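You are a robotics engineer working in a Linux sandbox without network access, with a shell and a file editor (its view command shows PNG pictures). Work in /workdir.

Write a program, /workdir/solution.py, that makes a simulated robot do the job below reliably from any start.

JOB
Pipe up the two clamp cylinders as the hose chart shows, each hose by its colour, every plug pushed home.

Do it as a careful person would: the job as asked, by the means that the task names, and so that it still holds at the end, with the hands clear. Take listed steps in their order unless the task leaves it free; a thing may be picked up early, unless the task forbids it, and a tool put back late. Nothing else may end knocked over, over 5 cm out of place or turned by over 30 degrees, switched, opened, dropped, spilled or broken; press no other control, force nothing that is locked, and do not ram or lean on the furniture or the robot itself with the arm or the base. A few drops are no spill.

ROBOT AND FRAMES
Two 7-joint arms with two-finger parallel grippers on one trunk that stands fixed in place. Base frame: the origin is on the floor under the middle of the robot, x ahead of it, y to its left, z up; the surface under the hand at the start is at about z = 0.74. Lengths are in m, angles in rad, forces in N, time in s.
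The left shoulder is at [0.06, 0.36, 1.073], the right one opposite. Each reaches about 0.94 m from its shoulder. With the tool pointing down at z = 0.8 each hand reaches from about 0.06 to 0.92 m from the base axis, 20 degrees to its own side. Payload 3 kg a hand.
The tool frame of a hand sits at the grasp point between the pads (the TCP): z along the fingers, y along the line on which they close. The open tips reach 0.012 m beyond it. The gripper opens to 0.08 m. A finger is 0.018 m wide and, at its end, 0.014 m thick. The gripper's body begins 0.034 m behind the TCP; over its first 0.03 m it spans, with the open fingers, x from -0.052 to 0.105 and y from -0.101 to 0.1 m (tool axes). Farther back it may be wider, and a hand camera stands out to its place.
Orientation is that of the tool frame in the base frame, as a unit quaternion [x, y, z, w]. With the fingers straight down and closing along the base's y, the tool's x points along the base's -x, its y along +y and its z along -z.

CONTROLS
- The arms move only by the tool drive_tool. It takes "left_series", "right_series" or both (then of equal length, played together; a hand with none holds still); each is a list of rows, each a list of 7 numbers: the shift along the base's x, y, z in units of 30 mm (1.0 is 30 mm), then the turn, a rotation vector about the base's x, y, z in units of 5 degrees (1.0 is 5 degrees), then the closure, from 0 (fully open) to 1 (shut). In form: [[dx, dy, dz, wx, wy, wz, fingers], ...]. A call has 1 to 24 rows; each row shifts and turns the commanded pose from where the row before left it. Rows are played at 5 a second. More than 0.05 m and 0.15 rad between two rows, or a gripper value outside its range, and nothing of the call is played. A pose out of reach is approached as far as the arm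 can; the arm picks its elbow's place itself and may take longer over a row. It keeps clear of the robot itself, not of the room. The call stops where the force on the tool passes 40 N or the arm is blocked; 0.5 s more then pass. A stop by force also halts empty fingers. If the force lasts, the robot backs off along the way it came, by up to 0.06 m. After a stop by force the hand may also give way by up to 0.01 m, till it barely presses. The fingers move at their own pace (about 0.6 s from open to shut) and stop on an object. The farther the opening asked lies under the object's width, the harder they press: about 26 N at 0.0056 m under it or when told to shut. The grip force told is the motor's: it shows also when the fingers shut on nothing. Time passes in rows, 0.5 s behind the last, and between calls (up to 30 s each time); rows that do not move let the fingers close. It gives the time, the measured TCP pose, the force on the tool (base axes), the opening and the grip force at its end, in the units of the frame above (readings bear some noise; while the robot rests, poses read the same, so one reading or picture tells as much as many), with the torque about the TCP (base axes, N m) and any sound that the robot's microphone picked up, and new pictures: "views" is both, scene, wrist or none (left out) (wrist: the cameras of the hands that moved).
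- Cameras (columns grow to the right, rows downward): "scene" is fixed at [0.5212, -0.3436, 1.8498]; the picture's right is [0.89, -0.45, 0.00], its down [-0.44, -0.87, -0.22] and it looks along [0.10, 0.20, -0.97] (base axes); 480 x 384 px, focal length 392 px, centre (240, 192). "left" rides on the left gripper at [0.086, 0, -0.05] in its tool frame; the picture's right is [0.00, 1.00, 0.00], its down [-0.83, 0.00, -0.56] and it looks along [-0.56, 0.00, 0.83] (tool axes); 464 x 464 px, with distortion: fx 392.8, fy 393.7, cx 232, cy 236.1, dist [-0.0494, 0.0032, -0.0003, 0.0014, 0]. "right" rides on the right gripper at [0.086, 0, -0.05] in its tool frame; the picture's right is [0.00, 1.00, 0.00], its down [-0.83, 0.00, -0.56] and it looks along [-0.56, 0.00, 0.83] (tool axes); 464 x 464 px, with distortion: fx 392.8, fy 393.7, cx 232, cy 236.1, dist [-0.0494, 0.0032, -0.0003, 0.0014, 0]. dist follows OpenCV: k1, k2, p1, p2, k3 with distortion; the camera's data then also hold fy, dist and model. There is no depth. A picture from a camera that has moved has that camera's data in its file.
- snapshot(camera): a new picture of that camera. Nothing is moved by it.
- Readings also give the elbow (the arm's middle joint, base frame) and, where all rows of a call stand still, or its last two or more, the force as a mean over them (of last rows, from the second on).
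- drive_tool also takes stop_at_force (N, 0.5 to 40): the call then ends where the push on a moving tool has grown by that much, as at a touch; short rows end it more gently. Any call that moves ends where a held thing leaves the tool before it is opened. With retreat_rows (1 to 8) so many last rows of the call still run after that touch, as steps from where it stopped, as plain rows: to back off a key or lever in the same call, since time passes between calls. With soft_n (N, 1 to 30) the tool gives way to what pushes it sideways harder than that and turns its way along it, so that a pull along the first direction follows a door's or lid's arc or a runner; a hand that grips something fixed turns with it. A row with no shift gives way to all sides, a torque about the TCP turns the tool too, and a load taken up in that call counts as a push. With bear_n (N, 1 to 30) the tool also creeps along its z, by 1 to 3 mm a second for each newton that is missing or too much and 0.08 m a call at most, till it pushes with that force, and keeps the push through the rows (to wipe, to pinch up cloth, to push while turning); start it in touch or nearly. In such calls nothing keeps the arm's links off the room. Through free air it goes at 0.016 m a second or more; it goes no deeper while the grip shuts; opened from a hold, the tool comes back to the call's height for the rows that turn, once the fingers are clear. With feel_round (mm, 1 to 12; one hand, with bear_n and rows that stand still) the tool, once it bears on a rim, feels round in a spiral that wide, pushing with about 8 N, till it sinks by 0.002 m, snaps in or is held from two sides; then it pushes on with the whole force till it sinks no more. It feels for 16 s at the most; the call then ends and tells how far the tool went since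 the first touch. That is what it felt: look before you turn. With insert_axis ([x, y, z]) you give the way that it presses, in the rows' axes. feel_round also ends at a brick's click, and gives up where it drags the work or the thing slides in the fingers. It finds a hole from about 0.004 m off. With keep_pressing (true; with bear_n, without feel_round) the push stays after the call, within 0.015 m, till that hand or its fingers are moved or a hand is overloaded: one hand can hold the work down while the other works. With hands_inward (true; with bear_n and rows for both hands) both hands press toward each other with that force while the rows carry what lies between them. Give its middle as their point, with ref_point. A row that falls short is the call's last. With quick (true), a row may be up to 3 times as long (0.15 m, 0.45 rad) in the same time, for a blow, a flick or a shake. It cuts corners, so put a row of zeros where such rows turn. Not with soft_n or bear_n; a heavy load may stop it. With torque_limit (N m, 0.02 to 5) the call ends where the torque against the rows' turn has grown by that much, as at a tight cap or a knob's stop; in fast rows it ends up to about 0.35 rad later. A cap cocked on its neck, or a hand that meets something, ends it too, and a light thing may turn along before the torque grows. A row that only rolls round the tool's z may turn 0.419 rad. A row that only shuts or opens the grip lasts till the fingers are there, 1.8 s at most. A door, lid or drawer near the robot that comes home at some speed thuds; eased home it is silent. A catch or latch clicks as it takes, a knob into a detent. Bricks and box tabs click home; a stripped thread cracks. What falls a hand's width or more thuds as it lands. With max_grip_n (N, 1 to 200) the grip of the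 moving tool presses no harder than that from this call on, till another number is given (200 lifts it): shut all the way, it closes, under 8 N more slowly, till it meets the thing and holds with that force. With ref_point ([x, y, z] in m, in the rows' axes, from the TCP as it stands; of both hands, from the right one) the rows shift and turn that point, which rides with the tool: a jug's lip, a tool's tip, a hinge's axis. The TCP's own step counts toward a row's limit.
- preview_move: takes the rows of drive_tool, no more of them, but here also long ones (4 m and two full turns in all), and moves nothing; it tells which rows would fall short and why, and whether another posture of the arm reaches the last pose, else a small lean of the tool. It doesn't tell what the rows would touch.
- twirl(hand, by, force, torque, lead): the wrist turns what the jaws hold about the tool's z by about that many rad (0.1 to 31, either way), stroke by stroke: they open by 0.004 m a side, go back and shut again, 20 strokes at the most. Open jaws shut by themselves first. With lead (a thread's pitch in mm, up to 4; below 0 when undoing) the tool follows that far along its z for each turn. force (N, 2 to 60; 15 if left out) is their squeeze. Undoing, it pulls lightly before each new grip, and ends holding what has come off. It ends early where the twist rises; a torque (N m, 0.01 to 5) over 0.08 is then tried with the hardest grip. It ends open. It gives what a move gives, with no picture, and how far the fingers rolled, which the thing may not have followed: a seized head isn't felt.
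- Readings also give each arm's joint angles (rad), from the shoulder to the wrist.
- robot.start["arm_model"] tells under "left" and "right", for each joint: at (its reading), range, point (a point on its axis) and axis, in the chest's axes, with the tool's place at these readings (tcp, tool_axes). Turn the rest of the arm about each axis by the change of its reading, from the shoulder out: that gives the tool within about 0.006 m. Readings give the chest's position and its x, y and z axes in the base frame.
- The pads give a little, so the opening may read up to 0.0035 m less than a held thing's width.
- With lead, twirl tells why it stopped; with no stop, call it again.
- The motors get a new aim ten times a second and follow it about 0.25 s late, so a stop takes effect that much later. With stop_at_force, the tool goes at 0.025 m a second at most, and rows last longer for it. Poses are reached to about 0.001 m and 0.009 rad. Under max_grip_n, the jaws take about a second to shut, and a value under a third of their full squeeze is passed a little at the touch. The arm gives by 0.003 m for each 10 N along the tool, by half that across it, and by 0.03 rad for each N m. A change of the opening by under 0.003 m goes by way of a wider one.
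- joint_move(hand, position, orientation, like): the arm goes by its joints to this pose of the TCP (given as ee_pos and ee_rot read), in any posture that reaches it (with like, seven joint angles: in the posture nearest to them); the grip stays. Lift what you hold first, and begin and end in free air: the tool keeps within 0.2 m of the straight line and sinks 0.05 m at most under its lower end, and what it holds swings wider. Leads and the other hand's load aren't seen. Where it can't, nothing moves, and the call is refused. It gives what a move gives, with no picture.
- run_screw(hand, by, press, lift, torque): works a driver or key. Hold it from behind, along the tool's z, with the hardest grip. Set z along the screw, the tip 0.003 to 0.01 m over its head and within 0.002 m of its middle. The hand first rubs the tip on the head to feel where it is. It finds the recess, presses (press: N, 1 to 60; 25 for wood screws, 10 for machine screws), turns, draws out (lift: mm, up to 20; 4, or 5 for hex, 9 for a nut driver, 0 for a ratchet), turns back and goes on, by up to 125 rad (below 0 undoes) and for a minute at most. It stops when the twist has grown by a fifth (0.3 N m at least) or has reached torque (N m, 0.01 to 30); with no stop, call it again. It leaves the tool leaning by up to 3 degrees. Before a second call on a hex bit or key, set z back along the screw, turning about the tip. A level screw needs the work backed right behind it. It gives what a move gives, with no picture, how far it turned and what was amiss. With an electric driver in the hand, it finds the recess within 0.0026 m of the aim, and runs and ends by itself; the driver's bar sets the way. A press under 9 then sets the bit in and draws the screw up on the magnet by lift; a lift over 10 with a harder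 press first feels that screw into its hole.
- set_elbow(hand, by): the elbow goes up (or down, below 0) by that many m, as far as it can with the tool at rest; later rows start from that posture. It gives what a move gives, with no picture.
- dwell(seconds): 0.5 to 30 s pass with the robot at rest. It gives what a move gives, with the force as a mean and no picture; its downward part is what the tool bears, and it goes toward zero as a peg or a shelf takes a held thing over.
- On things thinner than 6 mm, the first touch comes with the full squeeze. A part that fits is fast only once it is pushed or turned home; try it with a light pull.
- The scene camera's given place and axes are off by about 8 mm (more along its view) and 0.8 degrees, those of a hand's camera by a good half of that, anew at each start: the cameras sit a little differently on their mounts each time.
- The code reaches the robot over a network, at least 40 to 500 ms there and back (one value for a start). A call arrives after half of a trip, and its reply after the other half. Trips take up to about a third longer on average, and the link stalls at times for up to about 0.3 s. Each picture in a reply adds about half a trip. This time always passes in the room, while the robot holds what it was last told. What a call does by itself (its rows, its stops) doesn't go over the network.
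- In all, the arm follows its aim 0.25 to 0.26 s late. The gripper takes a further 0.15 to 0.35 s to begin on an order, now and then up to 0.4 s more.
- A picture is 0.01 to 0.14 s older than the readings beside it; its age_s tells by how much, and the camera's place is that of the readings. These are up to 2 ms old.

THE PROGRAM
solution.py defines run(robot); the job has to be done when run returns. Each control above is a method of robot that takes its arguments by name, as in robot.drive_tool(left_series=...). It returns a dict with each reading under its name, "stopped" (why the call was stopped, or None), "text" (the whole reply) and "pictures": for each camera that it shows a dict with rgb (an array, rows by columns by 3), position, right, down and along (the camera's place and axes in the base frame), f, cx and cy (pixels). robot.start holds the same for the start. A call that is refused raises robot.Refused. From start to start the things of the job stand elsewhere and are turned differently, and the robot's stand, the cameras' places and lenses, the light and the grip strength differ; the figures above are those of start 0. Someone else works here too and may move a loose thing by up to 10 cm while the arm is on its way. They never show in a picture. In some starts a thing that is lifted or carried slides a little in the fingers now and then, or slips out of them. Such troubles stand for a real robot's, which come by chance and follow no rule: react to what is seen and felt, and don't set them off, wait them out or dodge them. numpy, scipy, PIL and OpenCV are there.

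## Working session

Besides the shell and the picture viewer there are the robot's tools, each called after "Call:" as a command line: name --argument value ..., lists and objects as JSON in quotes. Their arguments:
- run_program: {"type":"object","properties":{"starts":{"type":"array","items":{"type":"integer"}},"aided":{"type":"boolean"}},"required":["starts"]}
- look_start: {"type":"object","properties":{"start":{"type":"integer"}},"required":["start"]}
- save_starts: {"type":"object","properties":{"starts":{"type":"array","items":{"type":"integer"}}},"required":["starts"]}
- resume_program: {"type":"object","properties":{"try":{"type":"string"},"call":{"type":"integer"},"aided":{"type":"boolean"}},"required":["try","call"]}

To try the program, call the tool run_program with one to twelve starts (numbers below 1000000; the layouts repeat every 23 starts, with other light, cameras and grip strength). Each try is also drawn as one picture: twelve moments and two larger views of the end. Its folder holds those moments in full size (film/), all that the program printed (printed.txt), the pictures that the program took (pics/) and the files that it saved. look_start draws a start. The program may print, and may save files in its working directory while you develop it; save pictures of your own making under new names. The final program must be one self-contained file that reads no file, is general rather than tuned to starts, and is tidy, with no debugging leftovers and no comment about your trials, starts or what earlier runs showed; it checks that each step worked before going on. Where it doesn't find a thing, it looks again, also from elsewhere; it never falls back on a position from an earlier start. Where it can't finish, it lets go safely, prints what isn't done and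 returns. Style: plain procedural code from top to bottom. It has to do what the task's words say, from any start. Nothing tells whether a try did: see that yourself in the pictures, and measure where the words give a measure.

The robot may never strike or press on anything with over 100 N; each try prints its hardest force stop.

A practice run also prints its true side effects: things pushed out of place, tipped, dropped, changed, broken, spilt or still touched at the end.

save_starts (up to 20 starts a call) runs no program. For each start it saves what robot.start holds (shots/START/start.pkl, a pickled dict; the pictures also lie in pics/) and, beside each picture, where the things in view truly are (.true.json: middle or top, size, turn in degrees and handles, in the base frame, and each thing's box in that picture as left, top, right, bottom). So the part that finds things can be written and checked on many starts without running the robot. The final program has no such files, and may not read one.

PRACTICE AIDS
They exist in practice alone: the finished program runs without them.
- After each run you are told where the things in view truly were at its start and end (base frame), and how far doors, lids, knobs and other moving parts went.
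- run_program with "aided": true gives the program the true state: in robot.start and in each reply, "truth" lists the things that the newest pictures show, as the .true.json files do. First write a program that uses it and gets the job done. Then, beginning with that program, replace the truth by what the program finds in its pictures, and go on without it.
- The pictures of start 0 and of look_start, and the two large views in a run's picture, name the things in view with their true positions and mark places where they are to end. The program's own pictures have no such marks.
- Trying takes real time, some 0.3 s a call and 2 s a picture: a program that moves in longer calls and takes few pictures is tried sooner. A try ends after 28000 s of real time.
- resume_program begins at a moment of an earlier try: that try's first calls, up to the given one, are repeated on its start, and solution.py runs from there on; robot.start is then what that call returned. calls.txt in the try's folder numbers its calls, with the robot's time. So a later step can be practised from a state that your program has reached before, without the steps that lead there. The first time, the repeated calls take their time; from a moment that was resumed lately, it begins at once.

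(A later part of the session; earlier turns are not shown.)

```bash
cd /workdir/dev; ls; cat build.sh; wc -l p*.py
```

```text
base.py
build.sh
c0.npy
c1.py
chaos.py
e1.py
e2.py
e3.py
e4.py
ed.py
ev.sh
final.py
hook.py
hoses.pkl
keep_011.py
ld.py
lint.py
m1.py
m2.py
m3.py
mkres.py
mont.py
old_p4.py
p1_head.py
p2_motion.py
p3_cam.py
p4_plug.py
p5_chart.py
p5_edge.py
p6_work.py
panels.pkl
rep.sh
t1.py
t10.py
t11.py
t12.py
t13.py
t14.py
t15.py
t16.py
t17.py
t2.py
t3.py
t4.py
t5.py
t6.py
t7.py
t8.py
t9.py
#!/bin/bash
# dev build; ./final.sh makes the file without logging
cd /workdir/dev; cat p1_head.py p2_motion.py p3_cam.py p4_plug.py p5_edge.py p5_chart.py p6_work.py "$@" hook.py > ../solution.py; python3 -c "import ast;ast.parse(open('/workdir/solution.py').read())"
   47 p1_head.py
  159 p2_motion.py
  181 p3_cam.py
  106 p4_plug.py
   53 p5_chart.py
   55 p5_edge.py
  541 p6_work.py
 1142 total
```

```bash
cd /workdir/dev; cat p6_work.py
```

```text
# ---------------------------------------------------------------- picking a hose up

def survey(cell, back, aside):
    """Pictures of the whole bench from above; a filled port that doesn't show its hose counts as empty again."""
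    views = []
    for ys in ((0.5, 0.0), (0.25, -0.25), (0.0, -0.5)):
        move(cell, {hand: [([cell["rail"][0] - back, y + aside, cell["table"] + 0.28], (0, -10, 0))]
                    for hand, y in zip(HANDS, ys)})
        views += [look(cell, hand) for hand in HANDS]
    park(cell, *HANDS)
    x, y = np.meshgrid([-0.05, -0.02], np.linspace(-0.008, 0.008, 17))
    for colour in COLOURS:
        for port in filled_ports(cell, colour):
            points = from_rail(cell["rail"], np.dstack([x, y + PORTS[port], 0 * x]))
            if max(sample(v, colour_map(cell, v, colour), points).max(axis=0).min() for v in views) < 0.4:
                note("EMPTY AGAIN", port)
                cell["home"].remove(port)
    return views


def filled_ports(cell, colour):
    return [port for port in cell["chart"][colour] if port in cell["home"]]


def open_colours(cell):
    return [colour for colour in COLOURS if len(filled_ports(cell, colour)) < 2]


def hits_rail(cell, place, angles, ports=None):
    """Whether the gripper at a pose would touch the rail or the plugs in these ports (the filled ones)."""
    body = [[x, y, -0.034] for x in np.linspace(-0.032, 0.032, 5) for y in np.linspace(-0.1, 0.1, 21)]
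    body += [[x, y, -0.036] for x in np.linspace(0.045, 0.105, 5) for y in np.linspace(-0.025, 0.025, 5)]
    body += [[x, y, z] for x in (-0.009, 0.009) for y in (-0.025, 0, 0.025) for z in (-0.02, 0.0, 0.012)]
    plugs = [[[-0.037, PORTS[port] - 0.007, -0.03], [0, PORTS[port] + 0.009, 0.007]]
             for port in ports or cell["home"]]
    boxes = np.array([*RAIL_BOXES, *plugs])
    points = to_rail(cell["rail"], place + attitude(angles).apply(body))[:, None]
    return ((points > boxes[:, 0] - 0.004) & (points < boxes[:, 1] + 0.002)).all(axis=2).any()


def grasp_pose(hand, plug, yaw=None, depth=0.0078):
    """The tool's pose round a plug's sleeve, with the plug's axis a depth beyond the grasp point."""
    centre, axis = plug
    if yaw is None:
        yaw = (np.degrees(np.arctan2(axis[1], axis[0])) + 180 + 20 * SIDE[hand]) % 360 - 180 - 20 * SIDE[hand]
    ahead = axis @ [np.cos(np.radians(yaw)), np.sin(np.radians(yaw)), 0]
    angles = np.array([yaw, LEAN + np.degrees(np.arctan2(axis[2], ahead)), 0])
    return centre - attitude(angles).apply([-0.002, 0, depth]), angles


def lying_plugs(cell, points, shade):
    """The plugs in one colour's map of the bench, the surest first, each with the pixel where its hose begins."""
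    plugs = []
    for score, at, direction in spot_plugs(shade):
        x, y, _ = to_rail(cell["rail"], points[at])
        if score > 0.6 and (x < 0.075 or not -0.38 < y < 0.25):
            root = np.clip(np.round(at - 0.024e3 * np.array(direction)).astype(int), 0, np.array(shade.shape) - 1)
            plugs.append(((points[at], rail_axes(cell["rail"]) @ [*direction, 0]), tuple(root)))
    return plugs


def crowding(clutter, middle, axis, length, width):
    """A cost for what lies in a rectangle on the bench."""
    offset = clutter - middle
    inside = (np.abs(offset @ axis) < length / 2) & (np.abs(offset @ np.cross(UP, axis)) < width / 2)
    return min(inside.sum() / 15, 4)


def nudge_way(cell, hand, plug, push):
    """Where shut fingers come down beside a plug to push it, where they end, and their attitude, or None.

    Close to the rail the hand is turned round, so that it can lean farther and reach in under its camera.
    """
    way = unit(push)
    yaw = np.degrees(np.arctan2(*(way * np.sign(way[0]))[1::-1]))
    stances = [((yaw, LEAN, 0), 0.022, [0, 0, 0.0075])]
    if way[0] < -0.85:
        stances.append(((np.degrees(cell["rail"][3]) - 180 * SIDE[hand], -40, 0), 0.009, [-0.008, 0, 0.011]))
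    for angles, behind, fingertip in stances:
        start = plug[0] - behind * way - attitude(angles).apply(fingertip)
        end = start + push + 0.006 * way
        if not hits_rail(cell, start, angles) and not hits_rail(cell, end, angles):
            return start, end, angles
    return None


def plug_options(cell, hand, plug, clutter):
    """The ways for a hand to grasp a plug, where it lies or after a nudge to one side.

    Each has a cost, and a risk that hoses fitted before it would come to be in its way.
    """
    centre, axis = plug
    options = []
    for length in (0, 0.02, -0.02, 0.035, -0.035, 0.05, -0.05, 0.07, -0.07, 0.09, -0.09):
        push = length * np.cross(UP, axis)
        target = centre + push
        x, y, _ = to_rail(cell["rail"], target)
        place, angles = grasp_pose(hand, (target, axis))
        if hits_rail(cell, place + [0.006 if length else 0.002, 0, 0], angles):
            continue
        cost = crowding(clutter, target, axis, 0.024, 0.054)
        cost += (axis[1] * SIDE[hand] < 0) + 8 * max(0.15 - target[1] * SIDE[hand], 0)
        cost += 3 * sum(np.linalg.norm(centre - p) < 0.015 and np.allclose(push, q, atol=0.012)
                        for p, q in cell["tried"])
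        risk = 3 if -0.32 < y < 0.24 else int(bool(length) or hits_rail(cell, place, angles, PORTS))
        way = nudge_way(cell, hand, plug, push) if length else None
        if length:
            if way is None or x < -0.18:
                continue
            place, _, angles = way
            cost += 2 + 15 * abs(length) + (angles[1] < 0)
            cost += crowding(clutter, centre + push / 2 - 0.019 * unit(push), axis, 0.032, abs(length) + 0.028)
        options.append({"hand": hand, "plug": plug, "push": push, "nudge": way, "pose": (place, angles),
                        "cost": cost, "risk": risk})
    return options


def choose_plug(cell, views):
    """The plug that is best taken next: in reach, with room for the fingers, its hose on top.

    A half-fitted hose goes first, then one that the loops of fitted hoses would come to cover.
    """
    points, maps = bench_maps(cell, views)
    masks = {colour: cv2.dilate((maps[colour] > 0.5).astype(np.uint8), np.ones((3, 3))) for colour in COLOURS}
    loops = np.max([masks[colour] * bool(filled_ports(cell, colour)) for colour in COLOURS], axis=0)
    clutter = points[np.max(list(maps.values()), axis=0) > 0.5]
    options = []
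    for colour in open_colours(cell):
        filled = filled_ports(cell, colour)
        ends = lying_plugs(cell, points, maps[colour])[:2 - len(filled)]
        pieces = cv2.connectedComponents(masks[colour] | loops)[1]
        labels = {pieces[root] for _, root in ends}
        on_top = len(ends) == 2 and len(labels) == 1 and 0 not in labels
        caught = not on_top or (loops & np.isin(pieces, list(labels))).any()
        ways = []
        for (centre, axis), _ in ends:
            far_end = max([plug[0] for plug, _ in ends], key=lambda p: np.linalg.norm(p - centre))
            far_end = far_end if len(ends) == 2 else centre - SPAN * axis
            near = clutter[np.linalg.norm(clutter - centre, axis=1) < 0.13]
            near = near[np.abs((near - centre) @ np.cross(UP, axis)) > 0.0095]
            ways += [dict(way, colour=colour, caught=caught, far_end=far_end)
                     for hand in HANDS for way in plug_options(cell, hand, (centre, axis), near)]
        rank = 2 * (not on_top) + 3 * max(abs(PORTS[port]) for port in cell["chart"][colour])
        rank -= 4 * min([way["risk"] for way in ways], default=0) + 12 * len(filled)
        options += [dict(way, cost=way["cost"] + rank) for way in ways]
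    for option in sorted(options, key=lambda o: o["cost"]):
        if in_reach(cell, option["hand"], *option["pose"]):
            return option
    return None


def touch_down(cell, hand, place):
    """Lower the fingertips gently to a place on the bench; gives how much too high they land."""
    if go(cell, hand, place + 0.003 * UP, speed=0.02, stop_at_force=3):
        go(cell, hand, place - 0.0005 * UP, speed=0.004, stop_at_force=2)
    note("touch", tool_pose(cell, hand)[0] - place)
    return tool_pose(cell, hand)[0][2] - place[2]


def nudge(cell, hand, start, end, angles):
    """Push a lying plug sideways with the shut fingers, to where it can be grasped."""
    cell["grip"][hand] = 0.99
    if move(cell, {hand: [(start + 0.17 * UP, angles), (start + 0.025 * UP, angles)]}):
        lift = (touch_down(cell, hand, start) + 0.0012) * UP
        if lift[2] < 0.008:
            move(cell, {hand: [(start + lift, angles), (end + lift, angles)]}, speed=0.025, stop_at_force=8)
            shift(cell, hand, 0.006 * unit(start - end))
    park(cell, hand)


def sight_frame(view, plug):
    """Axes along the line of sight to a plug, across the plug, and along it in the picture."""
    sight = unit(plug[0] - view["place"])
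    aside = unit(np.cross(sight, plug[1]))
    return np.array([sight, aside, np.cross(aside, sight)])


def clear_grasp(cell, hand, plug):
    """A grasp of a lying plug that keeps off the bench and the rail, turned a little if need be, or None."""
    centre, axis = plug
    plug = centre, unit([axis[0], axis[1], min(axis[2], 0)])
    yaw = grasp_pose(hand, plug)[1][0]
    poses = [grasp_pose(hand, plug, yaw + turn) for turn in (0, 4, -4, 8, -8, 12, -12)]
    return next((pose for pose in poses if not hits_rail(cell, *pose)), None)


def take_lying(cell, hand, colour, plug):
    """Look at a lying plug from two heights and grasp its sleeve."""
    cell["grip"][hand] = 1 - 0.022 / 0.08
    place, angles = grasp_pose(hand, plug)
    if not move(cell, {hand: [(place + 0.17 * UP, angles), (place + 0.09 * UP, angles)]}):
        return False
    views = [look(cell, hand)]
    found = search_plane(cell, views[0], colour, plug[0], np.eye(3)[:2], 0.03)
    pose = found and clear_grasp(cell, hand, found[0])
    note("found", len(found), bool(pose))
    if not pose or not go(cell, hand, pose[0] + 0.035 * UP, pose[1]):
        return False
    views.append(look(cell, hand))
    frame = sight_frame(views[0], found[0])
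    (centre, axis), support = trace_plug(views, (found[0][0] - 0.005 * frame[0], found[0][1]), frame,
                                         [0.012, 0.003, 0.004, 0.15, 0.3])
    centre = centre - 0.001 * frame[0]
    centre[2] = max(centre[2], cell["table"] + 0.007)
    note("lying", hand, colour, (centre, axis), support)
    pose = clear_grasp(cell, hand, (centre, axis))
    note("turned", pose and pose[1][0] - grasp_pose(hand, (centre, axis))[1][0])
    if support < 0.33 or not pose or not settle(cell, hand, pose[0] + 0.012 * UP, pose[1]):
        return False
    return touch_down(cell, hand, pose[0]) < 0.0025 and shut_on(cell, hand, (centre, axis))


def shut_on(cell, hand, plug):
    """Shut the fingers on a plug and keep how it sits between them; if they miss its sleeve, they open again."""
    width = opening(cell, hand)
    set_grip(cell, hand, 0)
    if not on_sleeve(cell, hand):
        note("NOT SLEEVE", opening(cell, hand))
        set_grip(cell, hand, width)
        return False
    centre, axis = in_tool(tool_pose(cell, hand), plug)
    cell["held"][hand] = (centre * [1, 0, 1], unit(axis * [1, 0, 1]))
    return True


def check_held(cell, hand, doubt):
    """Whether a hand still holds its plug; a picture that beats the doubt tells where it has slid to."""
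    if not on_sleeve(cell, hand):
        return False
    view, pose = look(cell, hand), tool_pose(cell, hand)
    plug = in_base(pose, cell["held"][hand])
    aside = pose[1].apply([0, 1, 0])
    frame = np.array([plug[1], aside, np.cross(plug[1], aside)])
    _, unmoved = trace_plug([view], plug, frame, [0.002, 0.001, 0.002, 0.03, 0.12])
    slid, support = trace_plug([view], plug, frame, [0.012, 0.002, 0.008, 0.06, 0.4])
    note("believed", hand, cell["colour"], plug, unmoved)
    note("held", hand, cell["colour"], slid, support)
    if support > unmoved + doubt:
        note("SLID")
        cell["held"][hand] = in_tool(pose, slid)
    return True


def hang_hose(cell, hand, far_end, caught):
    """Draw a hose out from under others if need be, and raise it over its far end till that hangs free."""
    side, rail = SIDE[hand], cell["rail"]
    if caught:
        edge = max([side * PORTS[port] for port in cell["home"]] + [0.1]) + 0.06
        out = from_rail(rail, [-0.11, side * (edge + SPAN), 0.05])
        out[1] = side * np.clip(side * out[1], side * cell["aim"][hand][0][1], 0.72)
        if not go(cell, hand, out, (90 * side, LEAN, 0), speed=0.12, stop_at_force=8):
            return False
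        far_end = out + (far_end - out) * min(1, SPAN / np.linalg.norm(far_end - out))
    foot = np.array([np.clip(far_end[0], rail[0] - 0.15, rail[0] - 0.08),
                     side * max(side * far_end[1], 0.1), cell["table"]])
    away = (cell["aim"][hand][0] - far_end) * [1, 1, 0]
    top = foot + [0, 0.06 * side, 0.335]
    way = [(far_end * [1, 1, 0] + cell["table"] * UP + 0.9 * away + 0.15 * UP, cell["angles"][hand]),
           (foot + 0.6 * away + 0.27 * UP, cell["angles"][hand]),
           (top + 0.15 * away - 0.015 * UP, (90 * side, LEAN, 0)), (top, (90 * side, LEAN, 0))]
    return move(cell, {hand: way}, speed=0.12) and lift_off(cell, hand)


def lift_off(cell, hand):
    """Raise a hose that just touches the bench so slowly that it doesn't swing."""
    place = cell["aim"][hand][0]
    return go(cell, hand, [place[0], place[1], cell["table"] + 0.385], speed=0.012)


# ---------------------------------------------------------------- taking the second plug

def sight_hanging(cell, view, colour, guess):
    """Where the line of sight to a hanging plug passes the height that it is expected at."""
    found = [p for p in search_plane(cell, view, colour, guess, np.eye(3)[[0, 2]], 0.09) if p[1][2] < -0.7]
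    if not found:
        return None
    sight = found[0][0] - view["place"]
    return view["place"] + sight * (guess[2] - view["place"][2]) / sight[2]


def watch_hanging(cell, hand, colour, guess):
    """A picture of a hanging plug, its place at the expected height, and how far it swings."""
    views = []
    for _ in range(4):
        views.append(look(cell, hand))
        time.sleep(0.1)
    places = [sight_hanging(cell, view, colour, guess) for view in views]
    note("sights", *places)
    if any(place is None for place in places):
        return views[0], guess, np.inf
    middle = np.argmin(np.linalg.norm(places - np.mean(places, axis=0), axis=1))
    return views[middle], places[middle], np.linalg.norm(np.ptp(places, axis=0))


def hanging_place(cell, holder):
    """Where a hand holds a hose out to the other one, and about where its lower plug then hangs."""
    above = np.array([cell["rail"][0] - 0.125, 0.16 * SIDE[holder], cell["table"] + 0.44])
    return above, above - [0, 0.058 * SIDE[holder], 0.335]


def steady(cell, holder):
    """Stop a hanging hose from swinging: let its end touch the bench, and lift it off again."""
    above, _ = hanging_place(cell, holder)
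    return go(cell, holder, above - 0.115 * UP, (90 * SIDE[holder], LEAN, 0), speed=0.1) and lift_off(cell, holder)


def take_hanging(cell, holder, colour):
    """Hold a hanging hose out to the other hand, which takes its lower plug from the side."""
    hand, side = OTHER[holder], SIDE[holder]
    above, guess = hanging_place(cell, holder)
    if not go(cell, holder, above, (90 * side, LEAN, 0), speed=0.1, ease=22):
        return False
    cell["grip"][hand] = 0.1
    place, angles = grasp_pose(hand, (guess, -UP), -90 * side, 0.004)
    back = attitude(angles).apply([0, 0, -1])
    station = place + 0.11 * back + [-0.03, 0, 0]
    if not go(cell, hand, station + [0, -0.08 * side, 0.08], angles):
        return False
    for attempt in range(5):
        if not go(cell, hand, station, angles) or not holding(cell, holder):
            return False
        far, centre, swing = watch_hanging(cell, hand, colour, guess)
        if swing > 0.004 + 0.002 * attempt:
            note("SWING", swing)
            if not (steady(cell, holder) and go(cell, holder, above, ease=16)):
                return False
            continue
        views, frame = [far], sight_frame(far, (centre, -UP))
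        for turn, distance in ((35, 0.07), (0, 0.04)):
            if not go(cell, hand, *grasp_pose(hand, (centre, -UP), -(90 + turn) * side, distance)):
                return False
            views.append(look(cell, hand))
        plumb, bent = (trace_plug(views, (centre, -UP), frame, [0.018, 0.003, 0.004, *lean])
                       for lean in ((0.25, 0.02), (0.5, 0.8)))
        plug, support = bent if bent[1] > plumb[1] + 0.08 else plumb
        note("bent", bent[1] - plumb[1])
        note("hanging", hand, colour, plug, support)
        if support < 0.33:
            continue
        if not settle(cell, hand, *grasp_pose(hand, plug, -90 * side, 0.004)):
            return False
        if shut_on(cell, hand, plug):
            return level_hose(cell, holder)
    return False


def level_hose(cell, upper):
    """Swing a hose that two hands hold upright down to lie level between them."""
    lower, side = OTHER[upper], SIDE[upper]
    start, span = cell["aim"][lower][0], cell["aim"][upper][0] - cell["aim"][lower][0]
    end = np.array([cell["rail"][0] - 0.125, -0.15 * side, cell["table"] + 0.16])
    ways = {upper: [], lower: []}
    for s in np.linspace(0, 1, 5)[1:]:
        place = start + s * (end - start)
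        slope = (1 - s) * np.arctan2(span[2], side * span[1])
        hose = ((1 - s) * np.linalg.norm(span) + s * 0.3) * np.array([0, side * np.cos(slope), np.sin(slope)])
        ways[lower].append((place, (1 - s) * cell["angles"][lower] + s * np.array([-90 * side, CARRY, 0])))
        ways[upper].append((place + hose, (90 * side, CARRY, 0)))
    return move(cell, ways, speed=0.15)


# ---------------------------------------------------------------- plugging in

def plugging_pose(cell, hand, port, gap, roll):
    """The tool's pose that has the held plug's tip a gap before a port.

    The hand leans back far enough for its body to clear the solenoids and the gauge.
    """
    centre, axis = cell["held"][hand]
    pitch = np.clip(np.degrees(np.arctan2(axis[2], -axis[0])), LEAN, 35)
    angles = np.array([np.degrees(cell["rail"][3]), pitch, roll])
    return from_rail(cell["rail"], [-gap, PORTS[port], 0]) - attitude(angles).apply(centre + TIP * axis), angles


def push_home(cell, hand, spiral):
    """Feel the held plug into the port before it and push; True if it then withstands a light pull."""
    inward = rail_axes(cell["rail"])[:, 0]
    drive(cell, {hand: [[0, 0, 0, 0, 0, 0, 1]] * 10}, bear_n=18, insert_axis=inward.tolist(), feel_round=spiral)
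    take_bearings(cell, hand)
    proof = 5 if "snap" in cell["reply"]["text"] else 13
    note("pushed", proof, to_rail(cell["rail"], in_base(tool_pose(cell, hand), cell["held"][hand])[0]))
    home = cell["aim"][hand][0]
    for _ in range(6):
        shift(cell, hand, -0.0015 * inward)
        note("pull", cell["reply"][hand + "_force"])
        if cell["reply"][hand + "_force"] @ inward > proof:
            go(cell, hand, home)
            return True
    return False


def beside_port(cell, port, side, height):
    """An easy pose for the free end of a hose that is plugged into a port."""
    return from_rail(cell["rail"], [-0.135, PORTS[port] + 0.265 * side, height]), (70 * side, CARRY, 0)


def plug_in(cell, hand, port):
    """Bring the held plug to a port and push it home; the other hand follows with its end."""
    other, side = OTHER[hand], SIDE[hand]
    rolls = -side * np.array([0, 7, 14, 20])
    roll = next((r for r in rolls if in_reach(cell, hand, *plugging_pose(cell, hand, port, -0.022, r))), rolls[-1])
    place, angles = plugging_pose(cell, hand, port, 0.012, roll)
    ways = {hand: [(place + [-0.025, 0, 0.08], angles), (place, angles)]}
    if holding(cell, other):
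        ways[other] = [beside_port(cell, port, -side, height) for height in (0.1, 0.05)]
    if not move(cell, ways, speed=0.15):
        return False
    note("port", port, roll)
    for spiral, doubt in ((4, 0.15), (6, 0.02), (8, 0.02)):
        if not check_held(cell, hand, doubt):
            return False
        if not settle(cell, hand, *plugging_pose(cell, hand, port, 0.004, roll)):
            return False
        if push_home(cell, hand, spiral):
            cell["home"].add(port)
            let_go(cell, hand)
            return True
        note("MISSED")
        go(cell, hand, *plugging_pose(cell, hand, port, 0.015, roll))
    return False


def let_go(cell, hand):
    """Open the fingers just enough, draw them off and park the hand."""
    set_grip(cell, hand, 0.021)
    shift(cell, hand, cell["aim"][hand][1].apply([0, 0, -0.06]))
    park(cell, hand)


def hang_again(cell, holder):
    """Raise a held hose by one end so that it hangs again; the other hand lets go of its end."""
    hand, side = OTHER[holder], SIDE[holder]
    above, below = hanging_place(cell, holder)
    if holding(cell, hand):
        level = {h: [([above[0], 0.15 * SIDE[h], cell["table"] + 0.16], (90 * SIDE[h], CARRY, 0))] for h in HANDS}
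        place, angles = grasp_pose(hand, (below + 0.004 * UP, -UP), -90 * side, 0.004)
        level[holder].append((above, (90 * side, LEAN, 0)))
        level[hand].append((place, angles))
        move(cell, level, speed=0.15)
    if cell["aim"][hand][0][1] * SIDE[hand] < 0.4 or cell["grip"][hand] == 1:
        let_go(cell, hand)
    return holding(cell, holder) and go(cell, holder, above, (90 * side, LEAN, 0), speed=0.1) and steady(cell, holder)


def lay_down(cell, colour):
    """Put what a hand still holds of a hose back on the bench, well clear of its edge, and park both hands."""
    holder = next((hand for hand in HANDS if holding(cell, hand)), None)
    if holder:
        side, (x, _, z) = SIDE[holder], cell["rail"][:3]
        filled = filled_ports(cell, colour)
        if filled:
            side = np.sign(sum(PORTS[port] - PORTS[filled[0]] for port in cell["chart"][colour]))
            way = [beside_port(cell, filled[0], side, height) for height in (0.08, 0)]
        elif cell["aim"][holder][0][2] < z + 0.08 and not holding(cell, OTHER[holder]):
            way = []
        else:
            hang_again(cell, holder)
            way = [([x + dx, y * side, z + dz], (yaw * side, LEAN, 0)) for dx, y, dz, yaw in
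                   ((-0.085, 0.3, 0.35, 90), (-0.075, 0.34, 0.26, 90), (-0.04, 0.5, 0.14, 80), (0, 0.6, 0, 75))]
        if not way or move(cell, {holder: way}, speed=0.08):
            go(cell, holder, [*cell["aim"][holder][0][:2], cell["table"] + 0.016], speed=0.02, stop_at_force=3)
    for hand in HANDS:
        if cell["grip"][hand] == 1:
            let_go(cell, hand)
    park(cell, *HANDS)


def fit_hose(cell, choice):
    """Pick a hose up by the chosen plug and plug in its loose ends."""
    colour, holder = choice["colour"], choice["hand"]
    if not take_lying(cell, holder, colour, choice["plug"]) or not shift(cell, holder, 0.04 * UP, speed=0.1):
        return False
    empty = [port for port in cell["chart"][colour] if port not in cell["home"]]
    if len(empty) == 1:
        return plug_in(cell, holder, empty[0])
    if not hang_hose(cell, holder, choice["far_end"], choice["caught"]):
        return False
    ports = dict(zip(HANDS, sorted(empty, key=PORTS.get, reverse=True)))
    first, second = sorted(HANDS, key=lambda h: -SIDE[h] * from_rail(cell["rail"], [0, PORTS[ports[h]], 0])[1])
    for _ in range(3):
        if take_hanging(cell, holder, colour) and plug_in(cell, first, ports[first]):
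            return holding(cell, second) and plug_in(cell, second, ports[second])
        holder = next((hand for hand in (second, first) if holding(cell, hand)), None)
        note("RETRY", holder)
        if holder is None or not hang_again(cell, holder):
            break
    return False


def fit_hoses(cell):
    """Look the bench over and deal with one hose after another, till all are fitted or none can be taken."""
    vantage = 0
    for _ in range(30):
        views = survey(cell, *VANTAGES[vantage])
        if not open_colours(cell):
            return
        choice = choose_plug(cell, views)
        if choice is None:
            note("NO CHOICE")
            vantage += 1
            if vantage == len(VANTAGES):
                return
            continue
        vantage = 0
        note("choice", cell.update(colour=choice["colour"]) or "", {k: v for k, v in choice.items() if k not in ("pose", "nudge", "far_end")})
        cell["tried"].append((choice["plug"][0], choice["push"]))
        if choice["nudge"]:
            note("NUDGE", choice["colour"], choice["plug"][0], choice["push"], choice["nudge"][2][1])
            nudge(cell, choice["hand"], *choice["nudge"])
        elif not fit_hose(cell, choice):
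            note("FAILED", choice["colour"])
            lay_down(cell, choice["colour"])


def new_cell(robot):
    """All that the program knows about the robot and the bench."""
    cell = {"robot": robot, "reply": robot.start, "table": 0.74, "rail": None, "chart": None, "home": set(),
            "tried": [], "white": {}, "held": {}, "aim": {}, "angles": {hand: np.zeros(3) for hand in HANDS},
            "mount": {hand: np.zeros(6) for hand in HANDS}, "grip": {hand: 0.0 for hand in HANDS},
            "posture": {hand: robot.start[hand + "_joint angles"] for hand in HANDS}}
    take_bearings(cell, *HANDS)
    return cell


def run(robot):
    cell = new_cell(robot)
    if not any(find_rail(cell) for _ in range(2)):
        print("Not done: the ports were not found, so no hose is fitted.")
        return
    cell["chart"] = read_chart(cell)
    if cell["chart"] is None:
        print("Not done: the hose chart could not be read, so no hose is fitted.")
        return
    fit_hoses(cell)
    for colour in open_colours(cell):
        empty = [port for port in cell["chart"][colour] if port not in cell["home"]]
        print(f"Not done: the {colour} hose is not home in {' and '.join(empty)}.")
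    if not open_colours(cell):
        print("All five hoses are fitted as the chart shows.")
```

```bash
cd /workdir/dev; cat p1_head.py p2_motion.py p3_cam.py
```

```text
"""Pipe up the two clamp cylinders as the hose chart shows.

The hand cameras find the ports, and are calibrated on them, and read the chart.
Each hose is then lifted by one plug, the other hand takes the plug that hangs
down, and the two plugs are pushed home one after the other and tried with a pull.

Lengths are in metres. A hand's attitude is (yaw, pitch, roll) in degrees: yaw is
the heading of a plug held in it, pitch leans the fingers toward that heading, and
roll turns the hand about the plug.
"""
import time

import cv2
import numpy as np
from scipy.optimize import differential_evolution, least_squares
from scipy.spatial.transform import Rotation

HANDS = ("left", "right")
SIDE = {"left": 1, "right": -1}
OTHER = {"left": "right", "right": "left"}
UP = np.array([0.0, 0.0, 1.0])
COLOURS = ("yellow", "blue", "green", "white", "red")

# The rail. Its frame sits on port 3: x into the ports, y to the left, z up.
PORTS = {"TOE A": 0.192, "TOE B": 0.148, "1": 0.070, "2": 0.035, "3": 0.0, "4": -0.035,
         "P": -0.070, "HEEL A": -0.128, "HEEL B": -0.172, "AIR": -0.275}
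PORT_HEIGHT = 0.044
RING_RADIUS = 0.0078
RAIL_BOXES = np.array([[[0.0, -0.305, -0.044], [0.06, 0.25, 0.028]],       # blocks
                       [[0.0, -0.06, -0.044], [0.06, 0.085, 0.045]],       # solenoids
                       [[0.0, -0.295, -0.044], [0.06, -0.255, 0.068]],     # gauge
                       [[-0.014, -0.34, -0.044], [0.075, 0.29, -0.033]]])  # base plate

# A plug, measured from the middle of its coloured sleeve. The edges that it shows from
# behind are arcs (along, radius, from and to in degrees) and side lines (along, radius).
TIP = 0.0275
EDGE_ARCS = [(-0.0082, 0.007, 75, 140), (-0.0082, 0.007, -140, -75), (-0.0095, 0.0064, -70, 70),
             (0.0092, 0.007, -65, 65), (0.0182, 0.0069, -60, 60), (-0.0095, 0.0045, -90, 90),
             (-0.0177, 0.0035, -120, 120), (-0.0177, 0.002, -80, 80)]
EDGE_SIDES = [((-0.0082, 0.007), (0.0175, 0.007)), ((-0.0177, 0.0035), (-0.0095, 0.0045)),
              ((-0.024, 0.002), (-0.0177, 0.002))]

SPAN = 0.37    # from sleeve to sleeve of a straight hose
LEAN = 18      # how far the fingers lean over the plug that they hold
CARRY = 6      # and how far while both hands hold a hose, to keep the wrists apart
VANTAGES = ((0.145, 0.0), (0.21, 0.1), (0.1, -0.1))    # back from the rail and aside, to look the bench over
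BENCH_COLOUR = np.array([0.518, 0.44, 0.377])          # red, green and blue, as shares of white

# ---------------------------------------------------------------- moving

def unit(v):
    return np.asarray(v, float) / np.linalg.norm(v)


def attitude(angles):
    """The tool's rotation for (yaw, pitch, roll)."""
    yaw, pitch, roll = angles
    return Rotation.from_euler("ZXY", [yaw, roll, 180 - pitch], degrees=True)


def tool_pose(cell, hand):
    reply = cell["reply"]
    return np.array(reply[hand + "_ee_pos"]), Rotation.from_quat(reply[hand + "_ee_rot"])


def opening(cell, hand):
    return cell["reply"][hand + "_width"]


def holding(cell, hand):
    """Whether the fingers are shut on something."""
    return cell["grip"][hand] == 1 and opening(cell, hand) > 0.002


def on_sleeve(cell, hand):
    """Whether what the fingers hold is as thick as a plug's sleeve."""
    return holding(cell, hand) and 0.011 < opening(cell, hand) < 0.0155


def order(cell, control, **arguments):
    """Call one of the robot's controls and keep its reply; False if it is stopped or refused."""
    try:
        cell["reply"] = getattr(cell["robot"], control)(**arguments)
    except cell["robot"].Refused as refusal:
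        print(f"The robot refused {control}: {refusal}")
        return False
    return not cell["reply"]["stopped"]


def drive(cell, rows, **options):
    """Play rows for one or both hands, in as many calls as they need; False if they are stopped or refused."""
    count = max(len(r) for r in rows.values())
    for first in range(0, count, 24):
        series = {hand + "_series": r[first:first + 24] for hand, r in rows.items()}
        if not order(cell, "drive_tool", **series, **options):
            take_bearings(cell, *rows)
            return False
    return True


def take_bearings(cell, *hands):
    """Let the next moves start from where the hands are, not from where they were sent."""
    for hand in hands:
        cell["aim"][hand] = tool_pose(cell, hand)
        cell["angles"][hand] = angles_near(cell["aim"][hand][1], cell["angles"][hand])


def angles_near(rotation, guess):
    """The (yaw, pitch, roll) of a rotation, with the yaw unwrapped toward a guess."""
    yaw, roll, tilt = rotation.as_euler("ZXY", degrees=True)
    yaw = guess[0] + (yaw - guess[0] + 180) % 360 - 180
    return np.array([yaw, (360 - tilt) % 360 - 180, roll])


def path_rows(cell, hand, places, angles):
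    """Rows that take the commanded pose through the given places and attitudes."""
    place, turn = cell["aim"][hand]
    rows = []
    for p, a in zip(places, angles):
        rotation = attitude(a)
        step = np.degrees((rotation * turn.inv()).as_rotvec()) / 5
        rows.append([*((p - place) / 0.03), *step, cell["grip"][hand]])
        place, turn = p, rotation
    return [[float(v) for v in row] for row in rows]


def move(cell, ways, speed=0.2, ease=0, **options):
    """Move hands through their (place, angles) waypoints together; True if they got there.

    With ease, the way is taken in that many rows that start and end gently, so that
    a hanging plug is not set swinging.
    """
    knots = {hand: np.array([[*cell["aim"][hand][0], *cell["angles"][hand]]]
                            + [[*p, *a] for p, a in way], float) for hand, way in ways.items()}
    steps = np.array([np.diff(k, axis=0) for k in knots.values()])
    need = np.maximum(np.linalg.norm(steps[..., :3], axis=2) / (speed / 5),
                      np.abs(steps[..., 3:]).sum(axis=2) / 7.5).max(axis=0)
    marks = np.r_[0, np.cumsum(np.maximum(np.ceil(need), 1))]
    times = np.arange(1, marks[-1] + 1)
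    if ease:
        count = max(ease, 2 * int(marks[-1]))
        phase = np.arange(1, count + 1) / count
        times = marks[-1] * (phase - np.sin(2 * np.pi * phase) / (2 * np.pi))
    rows = {}
    for hand, k in knots.items():
        path = np.array([np.interp(times, marks, column) for column in k.T]).T
        rows[hand] = path_rows(cell, hand, path[:, :3], path[:, 3:])
        cell["aim"][hand] = (k[-1, :3], attitude(k[-1, 3:]))
        cell["angles"][hand] = k[-1, 3:]
    if not drive(cell, rows, **options):
        return False
    short = [hand for hand, k in knots.items() if np.linalg.norm(tool_pose(cell, hand)[0] - k[-1, :3]) > 0.008]
    take_bearings(cell, *short)
    return not short


def go(cell, hand, place, angles=None, **options):
    angles = cell["angles"][hand] if angles is None else angles
    return move(cell, {hand: [(place, angles)]}, **options)


def shift(cell, hand, by, **options):
    return go(cell, hand, cell["aim"][hand][0] + by, **options)


def settle(cell, hand, place, angles):
    """Go to a pose and take up what the arm is left short of it."""
    for _ in range(3):
        if not go(cell, hand, place, angles):
            return False
        take_bearings(cell, hand)
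        if np.linalg.norm(cell["aim"][hand][0] - place) < 0.0006:
            break
    return True


def in_reach(cell, hand, place, angles):
    """Whether the straight way to a pose is in reach."""
    places = np.linspace(cell["aim"][hand][0], place, 9)[1:]
    rows = path_rows(cell, hand, places, np.linspace(cell["angles"][hand], angles, 9)[1:])
    return "every row is in reach" in cell["robot"].preview_move(**{hand + "_series": rows})["text"].lower()


def set_grip(cell, hand, width):
    """Open the fingers to a width, or shut them with 0."""
    cell["grip"][hand] = 1 - width / 0.08
    drive(cell, {hand: [[0, 0, 0, 0, 0, 0, cell["grip"][hand]]]})


def park(cell, *hands):
    """Take the hands up and out to their own sides, unwind an arm that got twisted, and open them."""
    ways = {}
    for hand in hands:
        place = cell["aim"][hand][0]
        above = np.array([place[0], place[1], max(place[2], 0.95)])
        ways[hand] = [(above, cell["angles"][hand]), ([0.55, 0.48 * SIDE[hand], 1.02], (0, 0, 0))]
    move(cell, ways)
    for hand in hands:
        posture = cell["posture"][hand]
        if np.abs(np.subtract(cell["reply"][hand + "_joint angles"], posture)).max() > 0.9:
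            note("unwind", hand, cell["reply"][hand + "_joint angles"])
            order(cell, "joint_move", hand=hand, position=ways[hand][-1][0], like=list(posture),
                  orientation=attitude((0, 0, 0)).as_quat().tolist())
            take_bearings(cell, hand)
        if cell["grip"][hand] > 0:
            set_grip(cell, hand, 0.08)

# ---------------------------------------------------------------- cameras

def look(cell, hand):
    """A new picture from a hand's camera, with its mount's correction applied."""
    picture = cell["robot"].snapshot(camera=hand)["pictures"][hand]
    axes = np.array([picture["right"], picture["down"], picture["along"]]).T
    view = {"hand": hand, "rgb": picture["rgb"], "dist": np.array(picture["dist"], float),
            "lens": np.array([[picture["f"], 0, picture["cx"]],
                              [0, picture["fy"], picture["cy"]], [0, 0, 1.0]]),
            "told": (np.array(picture["position"]), Rotation.from_matrix(axes).as_matrix())}
    return mounted(view, cell["mount"][hand])


def mounted(view, mount):
    place, axes = view["told"]
    return dict(view, place=place + axes @ mount[:3],
                axes=axes @ Rotation.from_rotvec(mount[3:]).as_matrix())


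def project(view, points):
    """Pixels of base-frame points; points beside or behind the camera land far outside."""
    q = (np.asarray(points) - view["place"]) @ view["axes"]
    xy = np.clip(q[..., :2] / np.maximum(q[..., 2:], 1e-4), -1.5, 1.5)
    x, y = xy[..., 0], xy[..., 1]
    k1, k2, p1, p2 = view["dist"][:4]
    r2 = x * x + y * y
    radial = 1 + k1 * r2 + k2 * r2 * r2
    bent = np.stack([x * radial + 2 * p1 * x * y + p2 * (r2 + 2 * x * x),
                     y * radial + p1 * (r2 + 2 * y * y) + 2 * p2 * x * y], axis=-1)
    return bent * np.diag(view["lens"])[:2] + view["lens"][:2, 2]


def rays(view, pixels):
    pixels = np.array(pixels, float).reshape(-1, 1, 2)
    flat = cv2.undistortPoints(pixels, view["lens"], view["dist"])[:, 0]
    return np.c_[flat, np.ones(len(flat))] @ view["axes"].T


def on_level(view, pixels, height):
    """Where the rays through pixels meet a level plane."""
    d = rays(view, pixels)
    return view["place"] + d * ((height - view["place"][2]) / np.minimum(d[:, 2:], -1e-3))


# ---------------------------------------------------------------- the rail

def rail_axes(rail):
    return Rotation.from_euler("z", rail[3]).as_matrix()


def from_rail(rail, points):
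    return rail[:3] + np.asarray(points, float) @ rail_axes(rail).T


def to_rail(rail, points):
    return (np.asarray(points) - rail[:3]) @ rail_axes(rail)


def port_places(rail):
    return from_rail(rail, [[0, y, 0] for y in PORTS.values()])


def find_rings(view):
    """Pixel centres of the brass rings: yellowish ellipses with a hole."""
    big = cv2.resize(view["rgb"].astype(np.float32), None, fx=3, fy=3, interpolation=cv2.INTER_CUBIC)
    brass = cv2.GaussianBlur((big[..., 0] + big[..., 1]) / 2 - big[..., 2], (0, 0), 1.5)
    groups = []
    for level in range(12, 100, 7):
        contours, tree = cv2.findContours((brass > level).astype(np.uint8),
                                          cv2.RETR_CCOMP, cv2.CHAIN_APPROX_NONE)
        for contour, links in zip(contours, tree[0] if contours else []):
            if links[3] >= 0 or links[2] < 0 or not 60 < len(contour) < 900:
                continue
            centre, size, _ = cv2.fitEllipse(contour)
            fill = cv2.contourArea(contour) / (np.pi * size[0] * size[1] / 4)
            inside = contour.min() > 2 and contour.max() < len(brass) - 3
            if inside and abs(fill - 1) < 0.02 and min(size) > 0.4 * max(size):
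                centre = (np.array(centre) + 0.5) / 3 - 0.5
                group = next((g for g in groups if np.linalg.norm(g[0] - centre) < 4), None)
                if group is None:
                    groups.append([centre])
                else:
                    group.append(centre)
    return np.array([np.median(g, axis=0) for g in groups if len(g) > 1]).reshape(-1, 2)


def match_ports(points):
    """The rail pose that puts the most ports on the given ring places, and their number."""
    best = (0, None)
    for point in points:
        for y in PORTS.values():
            for yaw in np.radians(np.arange(-20, 20.1, 1.0)):
                rail = np.array([point[0] + y * np.sin(yaw), point[1] - y * np.cos(yaw), point[2], yaw])
                gaps = np.linalg.norm(port_places(rail)[:, None] - points, axis=2).min(axis=1)
                score = np.exp(-(gaps / 0.012) ** 2).sum()
                if score > best[0]:
                    best = (score, rail)
    return best


def ring_pixels(view, rail):
    """Where the middles of the rings' outlines fall in a picture."""
    angle = np.linspace(0, 2 * np.pi, 32, endpoint=False)
    circle = RING_RADIUS * np.c_[0 * angle, np.cos(angle), np.sin(angle)] @ rail_axes(rail).T
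    outline = project(view, port_places(rail)[:, None] + circle)
    return (outline.min(axis=1) + outline.max(axis=1)) / 2


def ring_sightings(view, rail, within):
    """(port index, pixel) for each ring seen within a distance of where a port should be."""
    expected = ring_pixels(view, rail)
    depth = np.linalg.norm(port_places(rail) - view["place"], axis=1)
    sightings = []
    for pixel in view["rings"]:
        gaps = np.linalg.norm(expected - pixel, axis=1) * depth / view["lens"][0, 0]
        if gaps.min() < within:
            sightings.append((int(gaps.argmin()), pixel))
    return sightings


def adjust(cell, views, within):
    """Fit the rail's pose and both camera mounts to the rings; gives the misses in pixels."""
    seen = [(v, ring_sightings(mounted(v, cell["mount"][v["hand"]]), cell["rail"], within)) for v in views]
    seen = [(v, [k for k, _ in s], np.array([p for _, p in s])) for v, s in seen if s]
    slack = np.tile([0.005, 0.005, 0.012, 0.012, 0.012, 0.012], 2)

    def misses(x):
        mounts = dict(zip(HANDS, x[4:].reshape(2, 6)))
        parts = [(ring_pixels(mounted(v, mounts[v["hand"]]), x[:4])[k] - p).ravel() for v, k, p in seen]
        return np.concatenate(parts + [0.5 * x[4:] / slack])

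    start = np.r_[cell["rail"], cell["mount"]["left"], cell["mount"]["right"]]
    fit = least_squares(misses, start, loss="soft_l1", f_scale=0.7, x_scale=0.001)
    cell["rail"] = fit.x[:4]
    cell["mount"] = dict(zip(HANDS, fit.x[4:].reshape(2, 6)))
    return np.linalg.norm(fit.fun[:-12].reshape(-1, 2), axis=1)


def aim_camera(target, distance, angles):
    """The tool place that has a target in the middle of the hand's picture."""
    eye = np.array([0.086, 0, -0.05]) + distance * np.array([-0.56, 0, 0.83])
    return np.asarray(target) - attitude(angles).apply(eye)


def find_rail(cell):
    """Find the ports from above, then measure them and the camera mounts from close by."""
    views = []
    for x, y, z in ((0.62, 0.17, 0.96), (0.66, 0.25, 0.93), (0.54, 0.16, 0.95), (0.66, 0.36, 0.97)):
        move(cell, {hand: [([x, y * SIDE[hand], z], (0, 8, 0))] for hand in HANDS})
        for hand in HANDS:
            view = look(cell, hand)
            views.append(dict(view, rings=find_rings(view)))
        points = [on_level(v, v["rings"], cell["table"] + PORT_HEIGHT) for v in views if len(v["rings"])]
        score, cell["rail"] = match_ports(np.concatenate(points)) if points else (0, None)
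        if score > 6.5:
            break
    else:
        return False
    adjust(cell, views, 0.016)
    for hand in HANDS:
        park(cell, OTHER[hand])
        side = SIDE[hand]
        for along, distance, angles in ((0.08, 0.21, (0, -8, 0)), (0.13, 0.19, (-35, 12, 0)),
                                        (0.10, 0.17, (0, 32, 0)), (0.03, 0.17, (35, 12, 0)),
                                        (0.06, 0.21, (0, 5, -24)), (0.13, 0.21, (0, 5, 24)),
                                        (0.05, 0.15, (0, 15, 0)), (0.16, 0.15, (0, 15, 0))):
            angles = np.array(angles) * [side, 1, side]
            target = from_rail(cell["rail"], [0, side * along - 0.02, 0])
            place = aim_camera(target, distance, angles)
            place[2] = max(place[2], cell["table"] + 0.145)
            go(cell, hand, place, angles)
            view = look(cell, hand)
            views.append(dict(view, rings=find_rings(view)))
        adjust(cell, views, 0.014)
        park(cell, hand)
    misses = adjust(cell, views, 0.004)
    cell["table"] = cell["rail"][2] - PORT_HEIGHT
    learn_white(cell, views)
    return len(misses) >= 40 and np.median(misses) < 1.5
```

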